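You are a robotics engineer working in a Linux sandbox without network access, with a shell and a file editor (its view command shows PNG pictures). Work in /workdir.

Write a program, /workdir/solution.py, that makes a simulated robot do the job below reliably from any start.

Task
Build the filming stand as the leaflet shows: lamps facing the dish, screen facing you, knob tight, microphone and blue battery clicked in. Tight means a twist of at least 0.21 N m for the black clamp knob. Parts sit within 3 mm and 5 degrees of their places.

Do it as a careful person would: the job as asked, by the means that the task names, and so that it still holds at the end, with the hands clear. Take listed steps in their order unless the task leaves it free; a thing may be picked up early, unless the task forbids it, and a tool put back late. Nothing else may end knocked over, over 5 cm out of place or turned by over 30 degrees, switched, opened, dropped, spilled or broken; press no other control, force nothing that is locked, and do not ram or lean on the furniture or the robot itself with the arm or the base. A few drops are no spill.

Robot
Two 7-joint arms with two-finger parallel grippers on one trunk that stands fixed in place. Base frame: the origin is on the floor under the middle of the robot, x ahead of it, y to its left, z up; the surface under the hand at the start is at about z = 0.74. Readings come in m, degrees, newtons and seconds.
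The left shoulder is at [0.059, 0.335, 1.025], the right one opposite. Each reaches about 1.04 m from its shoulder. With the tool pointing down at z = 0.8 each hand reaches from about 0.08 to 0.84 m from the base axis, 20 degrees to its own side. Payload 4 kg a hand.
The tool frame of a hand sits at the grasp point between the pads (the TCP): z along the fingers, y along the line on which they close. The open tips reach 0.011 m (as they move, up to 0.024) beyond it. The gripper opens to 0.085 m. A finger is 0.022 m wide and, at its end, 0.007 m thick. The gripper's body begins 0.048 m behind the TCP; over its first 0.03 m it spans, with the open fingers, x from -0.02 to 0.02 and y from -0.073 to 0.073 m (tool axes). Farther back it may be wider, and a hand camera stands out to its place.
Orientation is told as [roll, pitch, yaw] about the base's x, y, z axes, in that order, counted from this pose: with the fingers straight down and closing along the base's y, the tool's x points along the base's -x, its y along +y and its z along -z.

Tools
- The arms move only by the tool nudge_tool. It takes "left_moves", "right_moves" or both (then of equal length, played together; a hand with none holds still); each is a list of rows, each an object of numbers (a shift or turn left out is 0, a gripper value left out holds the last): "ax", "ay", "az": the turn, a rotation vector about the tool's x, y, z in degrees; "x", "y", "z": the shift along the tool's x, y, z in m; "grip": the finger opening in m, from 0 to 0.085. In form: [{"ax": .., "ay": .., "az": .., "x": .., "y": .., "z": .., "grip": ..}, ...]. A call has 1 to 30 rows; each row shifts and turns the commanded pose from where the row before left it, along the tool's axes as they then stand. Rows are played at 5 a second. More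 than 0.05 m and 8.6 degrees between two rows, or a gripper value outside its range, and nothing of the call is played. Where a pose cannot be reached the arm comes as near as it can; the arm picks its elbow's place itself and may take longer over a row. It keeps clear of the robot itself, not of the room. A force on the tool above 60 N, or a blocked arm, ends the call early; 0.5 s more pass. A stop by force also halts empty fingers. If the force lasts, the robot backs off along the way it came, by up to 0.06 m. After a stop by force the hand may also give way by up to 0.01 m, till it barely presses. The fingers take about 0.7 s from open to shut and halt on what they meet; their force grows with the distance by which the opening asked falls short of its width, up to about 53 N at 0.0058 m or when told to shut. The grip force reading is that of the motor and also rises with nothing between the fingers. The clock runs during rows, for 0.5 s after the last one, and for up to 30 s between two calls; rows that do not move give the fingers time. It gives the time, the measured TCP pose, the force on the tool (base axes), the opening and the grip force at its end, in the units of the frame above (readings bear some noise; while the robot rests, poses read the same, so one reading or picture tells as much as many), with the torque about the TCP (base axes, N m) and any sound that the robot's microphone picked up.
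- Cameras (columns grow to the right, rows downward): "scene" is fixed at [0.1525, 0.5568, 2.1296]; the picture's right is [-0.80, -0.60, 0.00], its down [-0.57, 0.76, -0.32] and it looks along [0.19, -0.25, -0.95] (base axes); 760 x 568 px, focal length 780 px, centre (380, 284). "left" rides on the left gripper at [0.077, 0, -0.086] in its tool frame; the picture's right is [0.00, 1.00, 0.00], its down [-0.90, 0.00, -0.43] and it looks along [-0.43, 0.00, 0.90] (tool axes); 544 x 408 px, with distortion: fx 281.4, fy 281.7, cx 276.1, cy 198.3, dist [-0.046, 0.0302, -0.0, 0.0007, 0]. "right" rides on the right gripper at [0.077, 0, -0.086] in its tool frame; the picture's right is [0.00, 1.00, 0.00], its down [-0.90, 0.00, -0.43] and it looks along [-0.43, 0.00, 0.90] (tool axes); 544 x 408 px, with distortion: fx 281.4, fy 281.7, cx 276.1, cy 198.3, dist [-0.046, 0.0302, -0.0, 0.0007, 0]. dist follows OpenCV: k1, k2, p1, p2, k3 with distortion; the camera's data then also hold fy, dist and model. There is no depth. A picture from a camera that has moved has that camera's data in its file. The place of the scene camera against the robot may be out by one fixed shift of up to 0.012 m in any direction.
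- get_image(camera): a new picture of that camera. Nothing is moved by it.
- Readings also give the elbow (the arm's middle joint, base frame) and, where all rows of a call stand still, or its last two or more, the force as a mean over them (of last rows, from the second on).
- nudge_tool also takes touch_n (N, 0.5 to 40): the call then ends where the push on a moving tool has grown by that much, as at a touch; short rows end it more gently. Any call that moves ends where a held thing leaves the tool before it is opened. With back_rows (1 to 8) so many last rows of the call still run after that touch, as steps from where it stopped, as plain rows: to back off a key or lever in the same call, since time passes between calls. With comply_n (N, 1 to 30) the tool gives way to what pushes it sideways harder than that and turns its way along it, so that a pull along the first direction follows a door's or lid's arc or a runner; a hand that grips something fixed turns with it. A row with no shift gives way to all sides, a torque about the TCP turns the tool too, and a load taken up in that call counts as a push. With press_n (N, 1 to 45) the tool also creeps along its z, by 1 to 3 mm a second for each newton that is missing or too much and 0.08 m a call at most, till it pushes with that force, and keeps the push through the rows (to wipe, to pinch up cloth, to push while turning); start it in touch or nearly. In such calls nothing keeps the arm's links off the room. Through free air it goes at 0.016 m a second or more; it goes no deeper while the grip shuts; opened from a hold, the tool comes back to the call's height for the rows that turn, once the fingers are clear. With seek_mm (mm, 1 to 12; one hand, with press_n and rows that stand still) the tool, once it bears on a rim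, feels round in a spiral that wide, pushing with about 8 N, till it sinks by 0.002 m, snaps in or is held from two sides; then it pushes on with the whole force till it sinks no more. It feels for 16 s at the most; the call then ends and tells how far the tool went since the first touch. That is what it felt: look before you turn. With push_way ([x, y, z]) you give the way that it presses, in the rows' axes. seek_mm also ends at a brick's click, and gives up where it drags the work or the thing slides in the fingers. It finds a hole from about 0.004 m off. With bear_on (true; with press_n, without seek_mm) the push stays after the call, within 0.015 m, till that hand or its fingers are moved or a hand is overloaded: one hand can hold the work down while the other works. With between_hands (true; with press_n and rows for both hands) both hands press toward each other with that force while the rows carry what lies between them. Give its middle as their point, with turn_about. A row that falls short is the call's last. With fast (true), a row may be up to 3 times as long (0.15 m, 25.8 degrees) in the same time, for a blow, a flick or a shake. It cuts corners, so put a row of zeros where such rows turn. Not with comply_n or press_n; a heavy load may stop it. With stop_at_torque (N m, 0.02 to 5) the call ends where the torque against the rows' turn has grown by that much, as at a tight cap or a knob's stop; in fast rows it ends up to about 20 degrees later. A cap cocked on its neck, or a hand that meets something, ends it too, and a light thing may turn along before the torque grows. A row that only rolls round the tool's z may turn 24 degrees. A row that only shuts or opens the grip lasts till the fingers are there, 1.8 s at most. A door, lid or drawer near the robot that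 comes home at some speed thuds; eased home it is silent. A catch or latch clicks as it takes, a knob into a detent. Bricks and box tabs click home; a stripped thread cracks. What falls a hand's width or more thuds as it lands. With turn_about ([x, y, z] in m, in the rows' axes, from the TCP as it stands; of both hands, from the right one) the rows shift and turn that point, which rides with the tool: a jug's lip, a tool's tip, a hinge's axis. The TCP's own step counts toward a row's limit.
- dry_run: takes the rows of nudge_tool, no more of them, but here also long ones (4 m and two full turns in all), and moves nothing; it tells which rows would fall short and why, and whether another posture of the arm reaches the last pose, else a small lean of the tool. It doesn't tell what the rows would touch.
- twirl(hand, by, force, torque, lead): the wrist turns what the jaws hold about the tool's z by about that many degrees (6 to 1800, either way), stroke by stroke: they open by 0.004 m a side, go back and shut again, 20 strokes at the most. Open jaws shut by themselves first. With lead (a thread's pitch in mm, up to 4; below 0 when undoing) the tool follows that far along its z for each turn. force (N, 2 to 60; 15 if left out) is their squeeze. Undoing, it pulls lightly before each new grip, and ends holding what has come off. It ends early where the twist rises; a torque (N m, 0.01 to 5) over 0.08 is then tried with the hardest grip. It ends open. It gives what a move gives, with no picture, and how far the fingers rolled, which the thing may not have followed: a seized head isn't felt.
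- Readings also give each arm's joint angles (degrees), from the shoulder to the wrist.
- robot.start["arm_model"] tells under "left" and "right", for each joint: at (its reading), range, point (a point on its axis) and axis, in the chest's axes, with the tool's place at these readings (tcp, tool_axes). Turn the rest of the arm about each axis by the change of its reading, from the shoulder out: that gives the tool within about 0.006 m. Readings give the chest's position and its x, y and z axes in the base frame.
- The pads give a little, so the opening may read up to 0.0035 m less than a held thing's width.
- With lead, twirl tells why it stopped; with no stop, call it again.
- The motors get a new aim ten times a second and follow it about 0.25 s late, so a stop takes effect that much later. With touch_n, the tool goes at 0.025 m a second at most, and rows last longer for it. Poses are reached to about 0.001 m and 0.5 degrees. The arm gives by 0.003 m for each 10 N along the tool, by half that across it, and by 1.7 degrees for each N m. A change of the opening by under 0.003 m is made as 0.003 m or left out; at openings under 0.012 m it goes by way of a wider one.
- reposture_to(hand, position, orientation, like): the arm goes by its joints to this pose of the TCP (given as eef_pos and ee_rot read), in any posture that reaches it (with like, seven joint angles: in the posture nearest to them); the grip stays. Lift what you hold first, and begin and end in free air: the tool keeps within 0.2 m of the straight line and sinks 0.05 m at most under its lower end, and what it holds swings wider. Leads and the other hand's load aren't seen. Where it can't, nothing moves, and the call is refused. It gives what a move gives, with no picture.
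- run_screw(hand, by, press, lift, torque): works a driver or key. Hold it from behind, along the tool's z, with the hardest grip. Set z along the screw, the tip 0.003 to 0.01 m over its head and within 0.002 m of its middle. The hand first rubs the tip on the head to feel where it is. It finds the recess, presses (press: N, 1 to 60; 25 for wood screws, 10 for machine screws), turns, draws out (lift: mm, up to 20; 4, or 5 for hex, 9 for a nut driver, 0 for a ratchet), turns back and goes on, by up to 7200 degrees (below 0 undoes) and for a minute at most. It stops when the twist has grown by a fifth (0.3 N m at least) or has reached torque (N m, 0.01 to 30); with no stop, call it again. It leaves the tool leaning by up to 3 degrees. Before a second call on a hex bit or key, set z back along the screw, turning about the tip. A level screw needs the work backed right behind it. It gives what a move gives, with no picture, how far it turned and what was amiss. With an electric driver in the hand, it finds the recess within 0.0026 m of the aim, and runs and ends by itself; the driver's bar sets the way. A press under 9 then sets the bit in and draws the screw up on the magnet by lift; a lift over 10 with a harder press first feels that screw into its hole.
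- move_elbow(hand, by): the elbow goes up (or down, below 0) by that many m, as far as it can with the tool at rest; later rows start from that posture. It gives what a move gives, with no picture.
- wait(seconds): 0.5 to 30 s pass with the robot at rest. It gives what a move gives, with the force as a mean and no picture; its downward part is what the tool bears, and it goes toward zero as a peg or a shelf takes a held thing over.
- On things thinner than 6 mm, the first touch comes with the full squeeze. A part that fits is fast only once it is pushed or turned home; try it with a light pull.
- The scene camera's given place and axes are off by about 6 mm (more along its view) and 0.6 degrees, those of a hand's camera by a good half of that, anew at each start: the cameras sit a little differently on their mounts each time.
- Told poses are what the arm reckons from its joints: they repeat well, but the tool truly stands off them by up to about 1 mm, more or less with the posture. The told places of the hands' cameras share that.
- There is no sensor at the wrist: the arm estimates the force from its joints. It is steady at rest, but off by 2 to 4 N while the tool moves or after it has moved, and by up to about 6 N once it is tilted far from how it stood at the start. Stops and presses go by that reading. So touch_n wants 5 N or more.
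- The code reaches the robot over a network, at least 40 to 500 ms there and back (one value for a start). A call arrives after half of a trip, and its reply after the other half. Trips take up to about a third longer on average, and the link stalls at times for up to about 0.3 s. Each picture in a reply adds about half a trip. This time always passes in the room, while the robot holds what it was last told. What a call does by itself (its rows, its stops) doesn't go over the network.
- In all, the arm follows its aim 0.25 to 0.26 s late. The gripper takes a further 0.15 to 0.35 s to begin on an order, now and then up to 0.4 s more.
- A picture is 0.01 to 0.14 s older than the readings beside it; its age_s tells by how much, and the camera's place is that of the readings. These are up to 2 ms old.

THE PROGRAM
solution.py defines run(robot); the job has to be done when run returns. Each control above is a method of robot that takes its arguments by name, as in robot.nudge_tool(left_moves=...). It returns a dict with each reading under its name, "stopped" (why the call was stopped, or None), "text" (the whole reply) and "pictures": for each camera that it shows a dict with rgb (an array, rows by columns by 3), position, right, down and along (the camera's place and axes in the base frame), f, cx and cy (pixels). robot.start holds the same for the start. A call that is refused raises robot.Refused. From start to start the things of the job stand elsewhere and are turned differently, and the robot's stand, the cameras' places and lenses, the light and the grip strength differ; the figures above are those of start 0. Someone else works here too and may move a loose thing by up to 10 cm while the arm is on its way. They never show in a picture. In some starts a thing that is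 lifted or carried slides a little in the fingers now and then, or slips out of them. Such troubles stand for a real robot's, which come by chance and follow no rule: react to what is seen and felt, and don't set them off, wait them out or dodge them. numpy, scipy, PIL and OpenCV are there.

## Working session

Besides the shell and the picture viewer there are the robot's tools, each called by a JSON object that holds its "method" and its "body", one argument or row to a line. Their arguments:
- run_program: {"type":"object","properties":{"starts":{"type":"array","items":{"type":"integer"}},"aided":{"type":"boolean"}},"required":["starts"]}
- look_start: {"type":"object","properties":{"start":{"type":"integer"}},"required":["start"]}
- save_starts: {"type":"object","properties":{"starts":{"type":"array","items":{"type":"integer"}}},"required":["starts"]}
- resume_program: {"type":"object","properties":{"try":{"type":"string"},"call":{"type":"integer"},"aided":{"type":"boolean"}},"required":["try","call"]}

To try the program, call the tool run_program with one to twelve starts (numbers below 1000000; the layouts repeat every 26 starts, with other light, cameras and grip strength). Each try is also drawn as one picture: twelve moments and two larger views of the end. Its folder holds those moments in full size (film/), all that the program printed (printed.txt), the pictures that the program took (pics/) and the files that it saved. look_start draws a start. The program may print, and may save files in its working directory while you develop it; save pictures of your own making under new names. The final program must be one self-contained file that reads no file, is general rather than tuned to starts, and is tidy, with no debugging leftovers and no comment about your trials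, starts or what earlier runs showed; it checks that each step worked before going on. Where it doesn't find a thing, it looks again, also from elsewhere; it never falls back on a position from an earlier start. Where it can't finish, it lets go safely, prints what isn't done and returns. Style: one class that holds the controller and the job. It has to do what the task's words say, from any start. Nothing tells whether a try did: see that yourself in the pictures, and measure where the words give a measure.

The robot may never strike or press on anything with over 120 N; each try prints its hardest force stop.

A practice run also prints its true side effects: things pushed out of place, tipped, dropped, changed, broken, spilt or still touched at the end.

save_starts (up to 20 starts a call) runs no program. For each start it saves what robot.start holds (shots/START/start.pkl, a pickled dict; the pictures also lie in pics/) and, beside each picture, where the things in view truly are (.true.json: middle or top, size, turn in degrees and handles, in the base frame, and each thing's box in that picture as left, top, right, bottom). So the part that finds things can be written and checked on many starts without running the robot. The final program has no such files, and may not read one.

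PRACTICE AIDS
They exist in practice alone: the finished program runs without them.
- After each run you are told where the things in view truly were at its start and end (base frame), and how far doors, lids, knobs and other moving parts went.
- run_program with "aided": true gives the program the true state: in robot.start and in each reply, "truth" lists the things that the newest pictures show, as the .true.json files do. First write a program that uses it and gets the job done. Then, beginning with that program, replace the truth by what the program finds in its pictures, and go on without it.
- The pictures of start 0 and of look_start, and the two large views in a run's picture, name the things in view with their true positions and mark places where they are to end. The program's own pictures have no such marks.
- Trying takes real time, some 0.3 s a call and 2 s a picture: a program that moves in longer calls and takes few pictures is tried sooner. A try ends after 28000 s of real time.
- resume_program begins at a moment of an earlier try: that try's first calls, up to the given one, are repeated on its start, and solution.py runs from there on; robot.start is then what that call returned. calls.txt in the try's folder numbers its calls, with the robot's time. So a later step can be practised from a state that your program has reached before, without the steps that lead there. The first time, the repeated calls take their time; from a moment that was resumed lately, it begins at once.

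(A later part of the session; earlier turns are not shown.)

View /workdir/runs/046_start179/film.png

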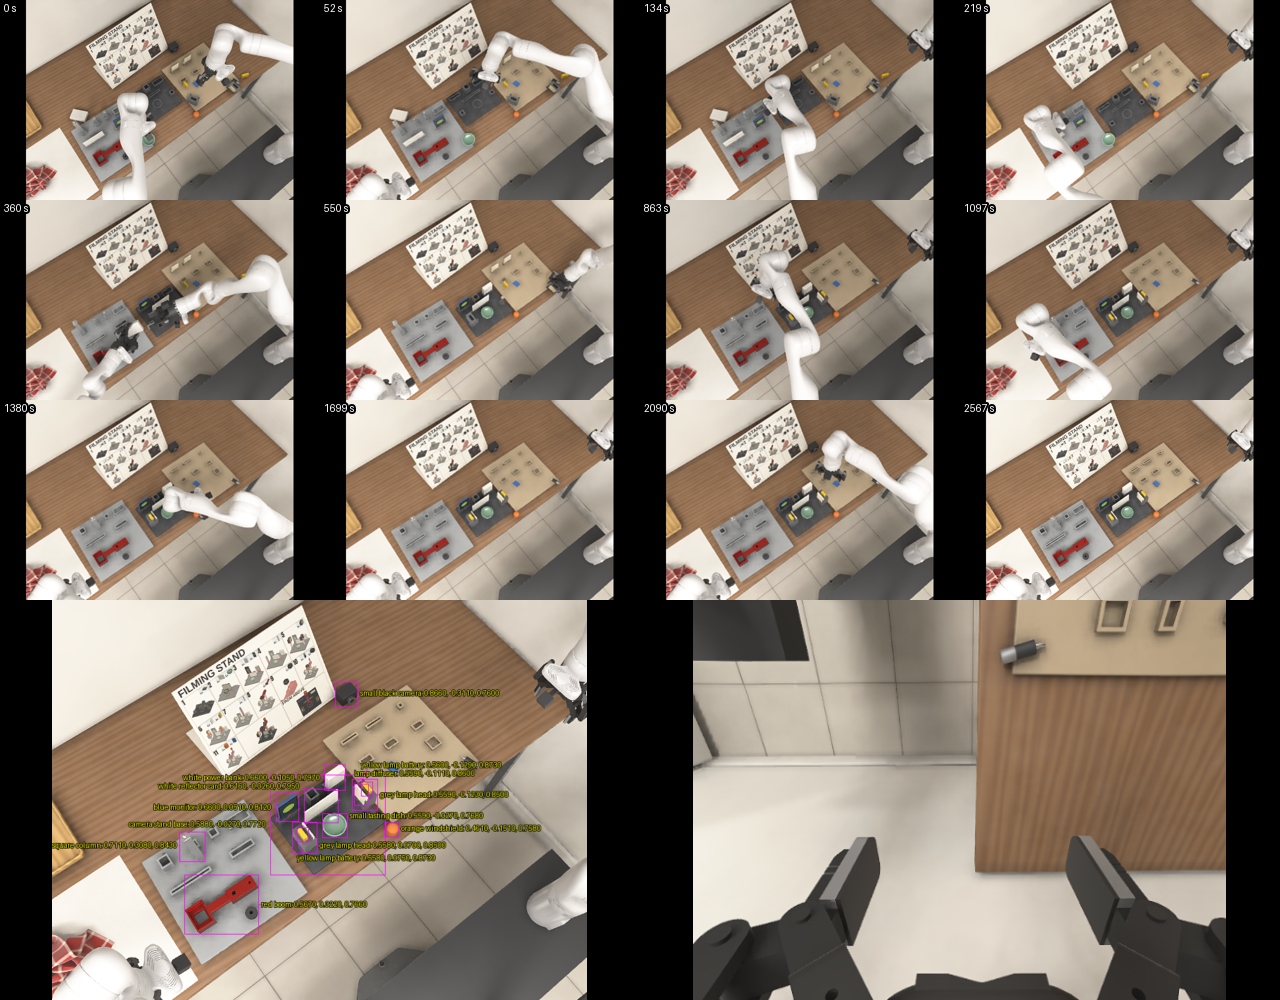

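```bash
cd /workdir && sed -n 1,530p src/e_job.py
```

```text
# ---------------------------------------------------------------------------------------------
# The job.
# ---------------------------------------------------------------------------------------------

def leaflet_step(name, kind, host, seat, depth, clicks=False, press=(0, 0)):
    """A part's seat in its host, how deep it goes in and where on its top it is pushed home (millimetres)."""
    top = SHAPES[kind].corners[:, 2].max()
    return Record(name=name, kind=kind, host=host, seat=seat, depth=depth * MM, clicks=clicks,
                  press=np.array([press[0] * MM, press[1] * MM, top]))


STEPS = [
    leaflet_step('reflector card', 'card', 'base', at(0, 26, 15), 14),
    leaflet_step('dish', 'dish', 'base', at(0, -30, 15), 4),
    leaflet_step('monitor', 'monitor', 'base', at(-78, 72, 15), 20),
    leaflet_step('power bank', 'power bank', 'base', at(78, 72, 15), 20),
    leaflet_step('left stalk', 'stalk', 'base', at(-100, -30, 15), 25),
    leaflet_step('right stalk', 'stalk', 'base', at(100, -30, 15), 25),
    leaflet_step('left lamp', 'head', 'left stalk', at(3, 0, 70, 90), 20),
    leaflet_step('right lamp', 'head', 'right stalk', at(-3, 0, 70, -90), 20),
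    leaflet_step('left diffuser', 'diffuser', 'left lamp', at(0, -12.65, 4.5), 45.5),
    leaflet_step('right diffuser', 'diffuser', 'right lamp', at(0, -12.65, 4.5), 45.5),
    leaflet_step('left lamp battery', 'yellow battery', 'left lamp', at(0, 5, 28), 22),
    leaflet_step('right lamp battery', 'yellow battery', 'right lamp', at(0, 5, 28), 22),
    leaflet_step('column', 'column', 'base', at(0, 70, 15), 50),
    leaflet_step('boom', 'boom', 'column', at(0, -32.5, 146), 24, press=(0, 50)),
    leaflet_step('knob', 'knob', 'boom', at(0, 32.5, 32), 8),
    leaflet_step('microphone', 'microphone', 'boom', at(0, 80.3, 18), 14, clicks=True),
    leaflet_step('camera', 'camera', 'boom', at(0, -67.5, 4), 15),
    leaflet_step('windshield', 'windshield', 'microphone', at(0, 0, 35), 25),
    leaflet_step('blue battery', 'blue battery', 'camera', at(0, 0, 28), 19, clicks=True),
]
TRAYS = ('grey tray', 'beige tray')
HOLDERS = [('card', 'grey tray', at(-75, 35, 10)), ('monitor', 'grey tray', at(80, 35, 10)),
           ('column', 'grey tray', at(-105, 115, 10)), ('stalk', 'grey tray', at(-20, 115, 10)),
           ('stalk', 'grey tray', at(40, 115, 10)), ('diffuser', 'beige tray', at(-100, 110, 10)),
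           ('diffuser', 'beige tray', at(-10, 110, 10))]
SEARCH_ORDER = ['boom', 'dish', 'windshield', 'yellow battery', 'blue battery', 'monitor', 'head', 'camera',
                'microphone', 'knob', 'card', 'power bank', 'diffuser', 'column', 'stalk']
DARK_KINDS = ('head', 'camera', 'microphone', 'knob')  # these may be taken for one another
KNOB_PITCH, KNOB_TWIST = 1.25, 0.36
FACING_YAW = -90
BASE_LIFT = 0.02
HEAVIEST = 7  # newtons: a part's weight with the error of the force reading
GIVE = 0.3 * MM  # of the arm along the tool, for each newton

HANDS = ('left', 'right')
OTHER = {'left': 'right', 'right': 'left'}
SIDE = {'left': 1, 'right': -1}
EASY_POSTURES = {'left': [-38, 15, 0, 81, 0, 84, 126], 'right': [-22, 9, 0, 88, 0, 83, 118]}
ROOM = box_set([as_box(block(1100, 2400, 0, TABLE / MM, 750)),  # the table, then the robot's trunk and its mast
                as_box(block(500, 1100, 0, 880, -80)), as_box(block(90, 90, 0, 2000, -110))])
WALL = box_set([as_box(block(2000, 200, 0, 2000, 500, -900))])  # counted from the middle of the work
IN_HOLDER = spreads(0.02, 3, 2, 0.02)

# How surely a pose is known, and along which axes it is searched anew.
FLAT = spreads(0.05, 4, 4, 0.2), ON_TABLE
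LEANING = spreads(1, 4, 4, 0.6), np.diag([0.2, 0.2, 1, 1, 1, 0])
SEATED = spreads(0.8, 1.5, 1.5, 0.3), np.diag([0.2, 0.2, 0.3, 1, 1, 0])
HEAVY = spreads(0.02, 1, 2, 0.02), ON_TABLE


class StandBuilder:
    """Drives the robot, keeps track of where everything is, and works through the leaflet."""

    def __init__(self, robot):
        self.robot, self.readings = robot, dict(robot.start)
        chest = pose(np.transpose(robot.start['chest axes']), robot.start['chest position'])
        self.arms = {hand: make_arm(robot.start['arm_model'][hand], chest) for hand in HANDS}
        self.tools = {hand: self.read_tool(hand) for hand in HANDS}
        self.told_mounts = {hand: [] for hand in HANDS}
        self.corrections = {hand: np.eye(4) for hand in HANDS}
        self.tried = {hand: [] for hand in HANDS}
        self.furniture, self.parts, self.built, self.held = {}, [], {}, {}
        self.unseen = box_set([as_box(block(900, 2000, 0, 975, 700))])
        self.edge, self.middle, self.clicked = None, 0.1, False

    # ----- The robot's state ------------------------------------------------------------------

    def read_tool(self, hand):
        roll, pitch, yaw = self.readings[f'{hand}_ee_rot']
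        return pose(tool_rotation(yaw, pitch, roll), self.readings[f'{hand}_eef_pos'])

    def set_tool(self, hand, tool):
        self.tools[hand] = tool
        if hand in self.held:
            self.held[hand].pose = tool @ inverse(self.held[hand].grasp.pose)

    def joints(self, hand):
        return np.array(self.readings[f'{hand}_joint angles'], float)

    def opening(self, hand):
        return float(np.clip(self.readings[f'{hand}_width'], 0, OPEN))

    def call(self, control, **arguments):
        try:
            reply = getattr(self.robot, control)(**arguments)
        except self.robot.Refused as refusal:
            raise RuntimeError(f'{control} was refused: {refusal}') from refusal
        self.readings.update(reply)
        self.clicked |= any(sound in str(reply.get('heard')) for sound in ('click', 'snap'))
        for hand in HANDS:
            self.set_tool(hand, self.read_tool(hand))
        return reply

    def spans(self, hand, grasp):
        """Whether the fingers squeeze and stand as they do in this grasp."""
        least = 0 if grasp.shut else max(0.3 * grasp.width, grasp.width - 0.007)
        return self.opening(hand) > least and self.readings[f'{hand}_grasp_force'] > 1.5

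    def check_hold(self, hand):
        """Raises if the hand should hold a part and its fingers have shut further than that allows."""
        part = self.held.get(hand)
        if part and not self.spans(hand, part.grasp):
            part.doubtful, part.grasp.width = True, max(self.opening(hand), 0.005)
            if self.spans(hand, part.grasp):
                raise RuntimeError(f'the {part.kind} has turned in the {hand} hand')
            del self.held[hand]
            raise RuntimeError(f'the {part.kind} slipped out of the {hand} hand')

    # ----- What stands where --------------------------------------------------------------------

    def things(self, *without):
        everything = [*self.furniture.values(), *self.parts]
        return [thing for thing in everything
                if thing.pose is not None and not any(thing is other for other in without)]

    def known(self, *without):
        return [(thing.shape, thing.pose) for thing in self.things(*without)]

    def scenery(self, *without):
        """The boxes of the ground (table and plates) and of everything that stands on it."""
        ground, others = [ROOM], [self.unseen, placed(WALL, pose(position=self.middle * EY))]
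        for thing in self.things(*without):
            boxes = placed(thing.shape.hull, thing.pose)
            plates = int(thing.shape.floor > 0)
            ground.append(some(boxes, slice(plates)))
            others.append(some(boxes, slice(plates, None)))
        return joined(ground), joined(others)

    def arm_boxes(self, hand):
        return arm_boxes(self.arms[hand], self.joints(hand), self.tools[hand], self.opening(hand))

    def obstacles(self, hand):
        return joined([*self.scenery(self.held.get(hand)), self.arm_boxes(OTHER[hand])])

    def body(self, hand):
        """The boxes of the hand and of what it holds, in the tool frame."""
        part = self.held.get(hand)
        return loaded_hand(part.shape, part.grasp) if part else hand_boxes(self.opening(hand))

    def add_part(self, kind, t):
        self.parts.append(Record(kind=kind, shape=SHAPES[kind], pose=t, doubtful=t is None,
                                 grasp=None, jammed=False, keyed=False))
        return self.parts[-1]

    def is_loose(self, part):
        return not any(part is other for other in [*self.built.values(), *self.held.values()])

    def move_stand(self, name, t):
        """Notes a new pose for a built part; whatever is built on it goes along."""
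        change = t @ inverse(self.built[name].pose)
        for step in STEPS:
            if step.host == name and step.name in self.built:
                self.move_stand(step.name, change @ self.built[step.name].pose)
        self.built[name].pose = t

    # ----- Moving -----------------------------------------------------------------------------

    def play_together(self, rows, **options):
        """Plays equally many rows for each of some hands and tells why they were stopped, if they were."""
        stopped = None
        for first in range(0, max(map(len, rows.values()), default=0), 30):
            if not stopped:
                moves = {f'{hand}_moves': rows[hand][first:first + 30] for hand in rows}
                stopped = self.call('nudge_tool', **moves, **options)['stopped']
        return stopped

    def play(self, hand, rows, **options):
        stopped = self.play_together({hand: rows}, **options)
        self.check_hold(hand)
        return stopped

    def shift_to(self, hand, goal, step=0.02, opening=None):
        """A short straight move through free air; a hand that starts from a push may need a second go."""
        rows = [] if opening is None else [{'grip': opening}]
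        for _ in range(2):
            way = straight_way(self.tools[hand], goal, step, 6)
            stopped = self.play(hand, rows + rows_along(self.tools[hand], way) + [{}])
            short = np.linalg.norm(goal[:3, 3] - self.tools[hand][:3, 3])
            if stopped or short < 0.004:
                break
        if stopped or short > 0.008:
            raise RuntimeError(f'the {hand} hand did not arrive: {stopped or "it fell short"}')

    def feel_to(self, hand, goal, force=8):
        """A slow straight move that ends at a touch; tells by how much it fell short."""
        self.play(hand, rows_along(self.tools[hand], straight_way(self.tools[hand], goal, 0.004, 1.5)), touch_n=force)
        return np.linalg.norm(goal[:3, 3] - self.tools[hand][:3, 3])

    def grip(self, hand, opening):
        self.call('nudge_tool', **{f'{hand}_moves': [{'grip': opening}, {}]})

    def let_go(self, hand):
        part = self.held.pop(hand)
        self.grip(hand, best_opening(part.grasp.width, self.tools[hand], *self.scenery(part)))

    def rise(self, hand, least=0.03):
        """Goes straight up until the hand and its load are clear of everything."""
        goal = cleared(self.body(hand), self.tools[hand], joined(self.scenery(self.held.get(hand))), least)
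        self.shift_to(hand, goal, 0.012 if hand in self.held else 0.025)

    def route(self, hand, goals, margins=(0.02,)):
        """A route to the first of the goals that has one, with the widest of the margins that allows one; or None."""
        task = self.body(hand), self.obstacles(hand)
        routes = (plan_route(self.arms[hand], self.joints(hand), self.tools[hand], goal, *task, margin)
                  for margin in margins for goal in goals)
        return next(filter(None, routes), None)

    def way_out(self, hand):
        """A route to the resting pose, or else to some pose high at the arm's own side; or None."""
        rest, now = self.rest_pose(hand), self.tools[hand][:3, :3]
        goals = [pose(r, rest[:3, 3] + shift) for shift in (0, (0.1, -0.2 * SIDE[hand], 0.03))
                 for r in (rest[:3, :3], swing(now[:, 2], -EZ) @ now, now)]
        return self.route(hand, goals, (0.02, 0.012, 0.007))

    def rest_joints(self, hand):
        arm, easy = self.arms[hand], np.array(EASY_POSTURES[hand], float)
        return followed(arm, easy, straight_way(forward(arm, easy[None])[0][0], self.rest_pose(hand)))[-1]

    def resting_boxes(self, hand):
        return arm_boxes(self.arms[hand], self.rest_joints(hand), self.rest_pose(hand), OPEN)

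    def route_from_rest(self, hand, goal, body, obstacles, margin=0.02):
        """The route that the arm would take from its resting posture, or None."""
        return plan_route(self.arms[hand], self.rest_joints(hand), self.rest_pose(hand), goal, body, obstacles, margin)

    def follow(self, hand, route):
        loaded = hand in self.held
        pace, rows = (0.04, 8.2) if loaded else (0.07, 17), []
        for start, end, long_way in route.legs:
            if np.abs(start - end).max() > 1e-6:
                rows += rows_along(start, straight_way(start, end, *pace, long_way)) + [{}]
        stopped = self.play(hand, rows + [{}], fast=not loaded)
        miss = inverse(route.legs[-1][1]) @ self.tools[hand]
        if stopped or np.linalg.norm(miss[:3, 3]) > 0.012 or angle_of(miss) > 6:
            raise RuntimeError(f'the {hand} hand did not arrive: {stopped or "it fell short"}')

    def raise_elbow(self, hand):
        if elbow_swivel(self.arms[hand], self.joints(hand)) > 28:
            self.call('move_elbow', hand=hand, by=0.3)

    def travel(self, hand, goal):
        """Takes the hand to a pose clear of things, by way of its resting posture if need be."""
        route = self.route(hand, [goal], (0.02, 0.015))
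        if route is None:
            self.unwind(hand)
            route = self.route(hand, [goal], (0.02, 0.015, 0.012))
        if route is None:
            raise RuntimeError(f'there is no way for the {hand} hand')
        self.follow(hand, route)
        self.raise_elbow(hand)

    def unwind(self, hand):
        """Brings the arm back to an easy posture at its side."""
        route, arm = self.way_out(hand), self.arms[hand]
        if route:
            self.follow(hand, route)
        else:
            self.shift_to(hand, shifted(self.tools[hand], max(1.1 - self.tools[hand][2, 3], 0) * EZ), 0.03)
        way = joint_way(arm, self.joints(hand), self.rest_joints(hand), self.body(hand), self.obstacles(hand))
        if way is None:
            raise RuntimeError(f'the {hand} arm has no room to unwind')
        for joints, tool in zip(way, forward(arm, way)[0]):
            angles = Rotation.from_matrix(tool[:3, :3] @ DOWN).as_euler('xyz', degrees=True)
            self.call('reposture_to', hand=hand, position=tool[:3, 3].tolist(), orientation=angles.tolist(),
                      like=joints.tolist())
            self.check_hold(hand)

    def rest_pose(self, hand):
        return pose(tool_rotation(90 * SIDE[hand]), (0.41, self.middle + 0.53 * SIDE[hand], 1.07))

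    def rest(self, hand):
        if np.linalg.norm(self.tools[hand][:3, 3] - self.rest_pose(hand)[:3, 3]) > 0.03:
            self.travel(hand, self.rest_pose(hand))
< truncated lines 288-292 >
...e order in which they can leave: an empty one first, and one that the other doesn't hem in."""
        return sorted(HANDS, key=lambda hand: (self.way_out(hand) is None, hand in self.held))

    # ----- Looking ----------------------------------------------------------------------------

    def view_of(self, hand, picture):
        told = camera_pose(picture)
        self.told_mounts[hand].append(inverse(self.read_tool(hand)) @ told)
        mount = np.median(self.told_mounts[hand], 0)
        self.set_tool(hand, told @ inverse(pose(Rotation.from_matrix(mount[:3, :3]).as_matrix(), mount[:3, 3])))
        fingers = placed(joined([finger_boxes(self.opening(hand)), link_boxes(self.opening(hand))]), self.tools[hand])
        blinds = joined([fingers, self.arm_boxes(OTHER[hand])])
        return make_view(picture, hand, self.tools[hand], blinds, self.corrections[hand])

    def look(self, hand):
        return self.view_of(hand, self.robot.get_image(camera=hand)['pictures'][hand])

    def look_at(self, hand, target, distance, sights=(-EZ,), yaw=None):
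        """A list with a view of a point, taken roughly along one of the sights; empty if none can be had."""
        if self.opening(hand) < OPEN - 0.005:
            self.grip(hand, OPEN)
        arm, body, obstacles = self.arms[hand], hand_boxes(OPEN), self.obstacles(hand)
        tools = np.concatenate([viewpoints(target, distance * more) for more in (1, 1.25)])
        like = self.tools[hand][:3, :3] if yaw is None else tool_rotation(yaw, -10)
        ways = tools[:, :3, :3] @ SIGHT
        costs = (0.7 * strain(arm, tools) + (np.min([angle_between(ways, sight) for sight in sights], 0) / 14) ** 2
                 + (angle_of(like.T @ tools[:, :3, :3]) / (70 if yaw is None else 20)) ** 2
                 + 2 * (np.arange(len(tools)) >= len(STANCES)))
        if yaw is None:
            costs += 8 * boxes_hide(obstacles, target - distance * ways, target - 0.03 * ways, -2 * MM)
        order = cheapest(costs, 500)
        order = order[box_gaps(body, tools[order], obstacles) > 0.021]
        for tool in best_distinct(ANY_TOOL, tools[order], -costs[order], 0.04, 12):
            route = self.route(hand, [tool])
            if route and (not self.held or plan_route(arm, route.joints, tool, self.rest_pose(hand), body, obstacles)):
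                self.follow(hand, route)
                if not self.held:  # else the arm keeps the posture for which its way back is known
                    self.raise_elbow(hand)
                return [self.look(hand)]
        return []

    def look_round(self, target, distance, count=3, slant=28):
        """Views of a point from several sides, by the hand on its side."""
        hand = 'left' if target[1] > 0.02 else 'right'
        self.rest(OTHER[hand])
        yaws = CHANCE.uniform(-20, 20) + (np.arange(count) - (count - 1) / 2) * 270 / count
        ways = turn(EZ, yaws) @ turn(EY, -slant) @ -EZ
        return [view for way in ways for view in self.look_at(hand, target, distance, [way])]

    def survey(self, offset=0):
        """Views of both trays, of the table round them and of the base."""
        views = []
        for hand, tray in zip(HANDS, (self.furniture['grey tray'], self.furniture['beige tray'])):
            self.rest(OTHER[hand])
            for k in range(4):
                yaw = SIDE[hand] * (25 + 85 * k + offset)
                for side in (-1, 1) if k < 2 else (1, -1):
                    target = tray.pose[:3, 3] + 0.02 * EX + side * 0.14 * turn(EZ, yaw) @ EX
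                    views += self.look_at(hand, target, 0.35, yaw=yaw)
                if k < 3:
                    views += self.look_at(hand, self.built['base'].pose[:3, 3], 0.3, yaw=yaw + 20 * SIDE[hand])
        return views

    def work_area(self):
        """Two corners of the part of the table where the kit may lie."""
        trays = np.array([self.furniture[name].pose[:2, 3] for name in TRAYS])
        return np.array([self.edge, trays[:, 1].min() - 0.36]), trays.max(0) + (0.33, 0.33)

    def find_furniture(self):
        """Finds the trays, the base and the leaflet from high above, and returns the views."""
        views = [self.view_of(hand, self.robot.start['pictures'][hand]) for hand in HANDS]
        for yaw, pitch, out in ((25, 0, 0.2), (15, -25, 0.22), (70, -10, 0.3), (25, 10, 0.4)):
            for hand in HANDS:
                wrist = pose(tool_rotation(SIDE[hand] * yaw, pitch), (0.45, 0.05 + SIDE[hand] * out, 1.42))
                self.travel(hand, wrist @ at(z=310))
                views.append(self.look(hand))
            if len(views) < 6:
                continue
            for name in ('beige tray', 'grey tray', 'base', 'leaflet'):
                if name not in self.furniture and (name != 'leaflet' or len(self.furniture) == 3):
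                    middle = np.mean([thing.pose[:2, 3] for thing in self.things()] or [0], 0)
                    t = (search_leaflet(views, middle + (0.26, 0)) if name == 'leaflet'
                         else search_board(SHAPES[name], views, self.known(), (0.3, -0.7), (0.95, 0.8)))
                    if t is not None:
                        self.furniture[name] = Record(kind=name, shape=SHAPES[name], pose=t, doubtful=False, grasp=None)
            if len(self.furniture) == 4:
                self.built['base'] = self.furniture['base']
                self.middle = np.mean([self.furniture[name].pose[1, 3] for name in TRAYS])
                return views
        raise RuntimeError('the trays, the base and the leaflet were not all found')

    def find_everything(self):
        """Surveys the table, calibrates the cameras on the trays and the base, and finds the parts."""
        views = self.find_furniture()
        tall = [placed(SHAPES[kind].hull, self.furniture[tray].pose @ place) for kind, tray, place in HOLDERS]
        self.unseen = joined([box_set([as_box(block(900, 2000, 0, 865, 700))]), *tall])
        views += self.survey()
        calibrate(views, [self.furniture[name] for name in ('base', *TRAYS)], self.corrections, self.known()[3:])
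        leaflet, middle = self.furniture['leaflet'], self.built['base'].pose[:3, 3]
        again = search_leaflet(views, leaflet.pose[:2, 3])
        leaflet.pose = leaflet.pose if again is None else again
        self.edge = table_edge(views, (0.2, middle[1] - 0.45), (middle[0], middle[1] + 0.45))
        for kind, tray, place in HOLDERS:
            shape, t = SHAPES[kind], self.furniture[tray].pose @ place
            guesses = scattered(shape, np.array([t, t @ at(yaw=180)]), 100, 0.002, SLIDING)
            near = best_views(views, apply(t, shape.middle), 8)
            found = best_of(shape, fits_from(shape, guesses, near, self.known(), MM, ON_TABLE, IN_HOLDER))
            there = is_plausible(found) and pose_distances(shape, found.pose[None], t)[0] < 2.1 * shape.radius
            self.add_part(kind, found.pose if there else None)
        for kind in SEARCH_ORDER:
            while sum(part.kind == kind for part in self.parts) < sum(step.kind == kind for step in STEPS):
                self.add_part(kind, None)
        self.find_parts([part for part in self.parts if part.pose is None], views)

    def find_parts(self, parts, views):
        """Searches the whole table for parts, those that show beyond doubt first, and looks closer at the others."""
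        results = {}
        for part in parts:
            part.pose = None
        for good_enough in (is_certain, is_plausible):
            for k, part in sorted(enumerate(parts), key=lambda item: SEARCH_ORDER.index(item[1].kind)):
                if part.pose is None:
                    results[k] = self.find_in(part, views, *self.work_area(), good_enough)
        self.unseen = box_set([])
        for k, found in results.items():
            if found and not is_settled(found):
                self.look_closer(parts[k])

    def find_in(self, part, views, low, high, good_enough=is_plausible):
        """Searches the views for a part between two corners of the table, and notes what comes of it."""
        heights = TABLE + 0.007, TABLE + 0.007 + min(1.7 * part.shape.radius, 0.09)
        effort = 1 if good_enough is is_certain else 2
        found = search(part.shape, views, self.known(part), [*low, heights[0]], [*high, heights[1]], effort)
        found = found if found and good_enough(found) else None
        part.pose, part.doubtful = found and found.pose, not found
        return found

    def look_closer(self, part):
        """Makes sure of a part's pose from near by."""
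        middle = apply(part.pose, part.shape.middle)
        views = self.look_round(middle, 0.17 + part.shape.radius, slant=33)
        if len(views) > 1:
            others = self.known(part)
            found = fit_at(part.shape, middle, views, others)
            again = judged(part.shape, fitted(part.shape, part.pose, views, others), views, others)
            found = max((found, laid_flat(part.shape, again, views, others)), key=lambda result: result.evidence)
            good = is_plausible(found) and found.edges > 0.42 and not is_buried(part.shape, found.pose, others)
            part.pose, part.doubtful = found.pose if good else None, not good

    def find_again(self, part):
        """Looks for a part that may not be where it was: first there and near there, then on the whole table."""
        if part.pose is not None:
            middle, part.doubtful = apply(part.pose, part.shape.middle), True
            views = self.look_round((middle + (*middle[:2], TABLE)) / 2, 0.3, 4, 24)
            self.see_trays(views)
            was, others = part.pose, self.known(part)
            still = judged(part.shape, fitted(part.shape, was, views, others, spreads(2, 3, 3, 2), 3), views, others)
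            found = self.find_in(part, views, np.maximum(middle[:2] - 0.2, self.work_area()[0]), middle[:2] + 0.2)
            elsewhere = found is None or pose_distances(part.shape, found.pose[None], was)[0] > 2 * part.shape.radius
            if is_plausible(still) and still.edges > 0.45 and (elsewhere or still.evidence > found.evidence):
                part.pose, part.doubtful = laid_flat(part.shape, still, views, others).pose, False
            elif found and not is_settled(found):
                self.look_closer(part)
        alike = [other for other in self.parts if other.kind in DARK_KINDS and self.is_loose(other)]
        for offset, parts in ((25, [part]), (50, alike if part.kind in DARK_KINDS else [part])):
            if part.doubtful:
                self.find_parts(parts, self.survey(offset))
        if part.doubtful:
            raise RuntimeError(f'the {part.kind} is nowhere to be seen')

    def see_held(self, hand, views):
        """Measures how the held part sits between the pads, and tells whether that is about as it was thought.

        One view can only confirm and refine the pose; it takes two to follow a part that has slid.
        """
        part, tool, alone = self.held[hand], self.tools[hand], len(views) == 1
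        axes, pads, middle = tool[:3, :3], apply(tool, 0.01 * EZ), apply(part.pose, part.shape.middle)
        freedom = np.diag([0.0, 1, 0, 1, 0, 1]) @ np.kron(np.eye(2), axes.T) @ across_sight(views, middle)
        belief = spreads(2 if part.kind == 'dish' else 0.5, 2, 0.9 * len(views), 0.4, axes[:, [2, 0, 1]])
        sizes = [0.007] if alone else [0.003, 0.007, 0.014]
        found = refitted(part.shape, part.pose, views, self.known(part), belief, sizes, freedom, pads)
        unlike = found.due > 60 and found.edges < (0.15 if part.kind == FOAM else 0.3)
        if alone and (unlike or found.moved > 0.004):
            return False
        if unlike:
            raise RuntimeError(f'the {part.kind} does not sit in the hand as it should')
        if found.edges > 0.25:
            part.pose, part.grasp.pose = found.pose, inverse(found.pose) @ tool
        return found.moved < 0.007

    def see_stand(self, view, host):
        """Measures the base, and the built part that is to take the next one."""
        for name in dict.fromkeys(('base', host)):
            thing = self.built[name]
            belief, freedom = HEAVY if name == 'base' else SEATED
            found = refitted(thing.shape, thing.pose, [view], self.known(thing), belief, [0.003], freedom)
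            if is_borne_out(found) and found.due > 100:
                self.move_stand(name, found.pose)
            elif found.edges < 0.2 and found.due > 500 and name == 'base':
                thing.doubtful = True
                raise RuntimeError('the base is not where it was')

    def see_trays(self, views):
        """Notes it if a tray has been shifted; the loose parts on it have gone along."""
        for tray in (self.furniture[name] for name in TRAYS):
            others, plate = self.known(tray), placed(tray.shape.hull, tray.pose)
            found = refitted(tray.shape, tray.pose, views, others, STANDING, [0.008, 0.03], ON_TABLE)
            before = judged(tray.shape, tray.pose, views, others)
            if found.due > 800 and found.moved > 0.002 and found.edges > before.edges + 0.2:
                for part in self.things(*self.furniture.values()):
                    foot = [*apply(part.pose, part.shape.middle)[:2], TABLE + MM]
                    if self.is_loose(part) and boxes_hold(plate, [foot])[0]:
                        part.pose = found.pose @ inverse(tray.pose) @ part.pose
                tray.pose = found.pose

    def find_base_again(self):
        """Looks for the base where it was and round there; it may lie askew on something."""
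        base = self.built['base']
        views = self.look_round(base.pose[:3, 3], 0.36, 3, 22)
        others = [(thing.shape, thing.pose) for thing in self.things() if self.is_loose(thing)]
        was, results = base.pose, []
        guesses = scattered(base.shape, on_table(was)[None], 3000, 0.05, np.diag([0, 0, 0.6, 1, 1, 0]))
        nearby = best_of(base.shape, fits_from(base.shape, guesses, views, others, 0.015, ON_TABLE, STANDING))
        for t in (on_table(was), nearby.pose):
            self.move_stand('base', t)
            flat = refitted(base.shape, t, views, self.known(base), STANDING, [0.003], ON_TABLE)
            tipping = np.diag([1, 1, 0.2, 0.3, 0.3, 0.7])
            askew = refitted(base.shape, flat.pose, views, self.known(base), FREE, [0.006], tipping)
            results.append(askew if lean_of(base.shape, askew.pose) > 1 and askew.edges > flat.edges + 0.1 else flat)
        found = max(results, key=lambda result: result.edges)
        base.doubtful = found.edges < 0.25
        self.move_stand('base', was if base.doubtful else found.pose)
        self.see_trays(views)
        if base.doubtful:
            raise RuntimeError('the base was not found again')

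    # ----- Planning how to take a part ------------------------------------------------------------

    def joints_after(self, hand, joints, part, grasp, tools, obstacles, loaded=False):
```

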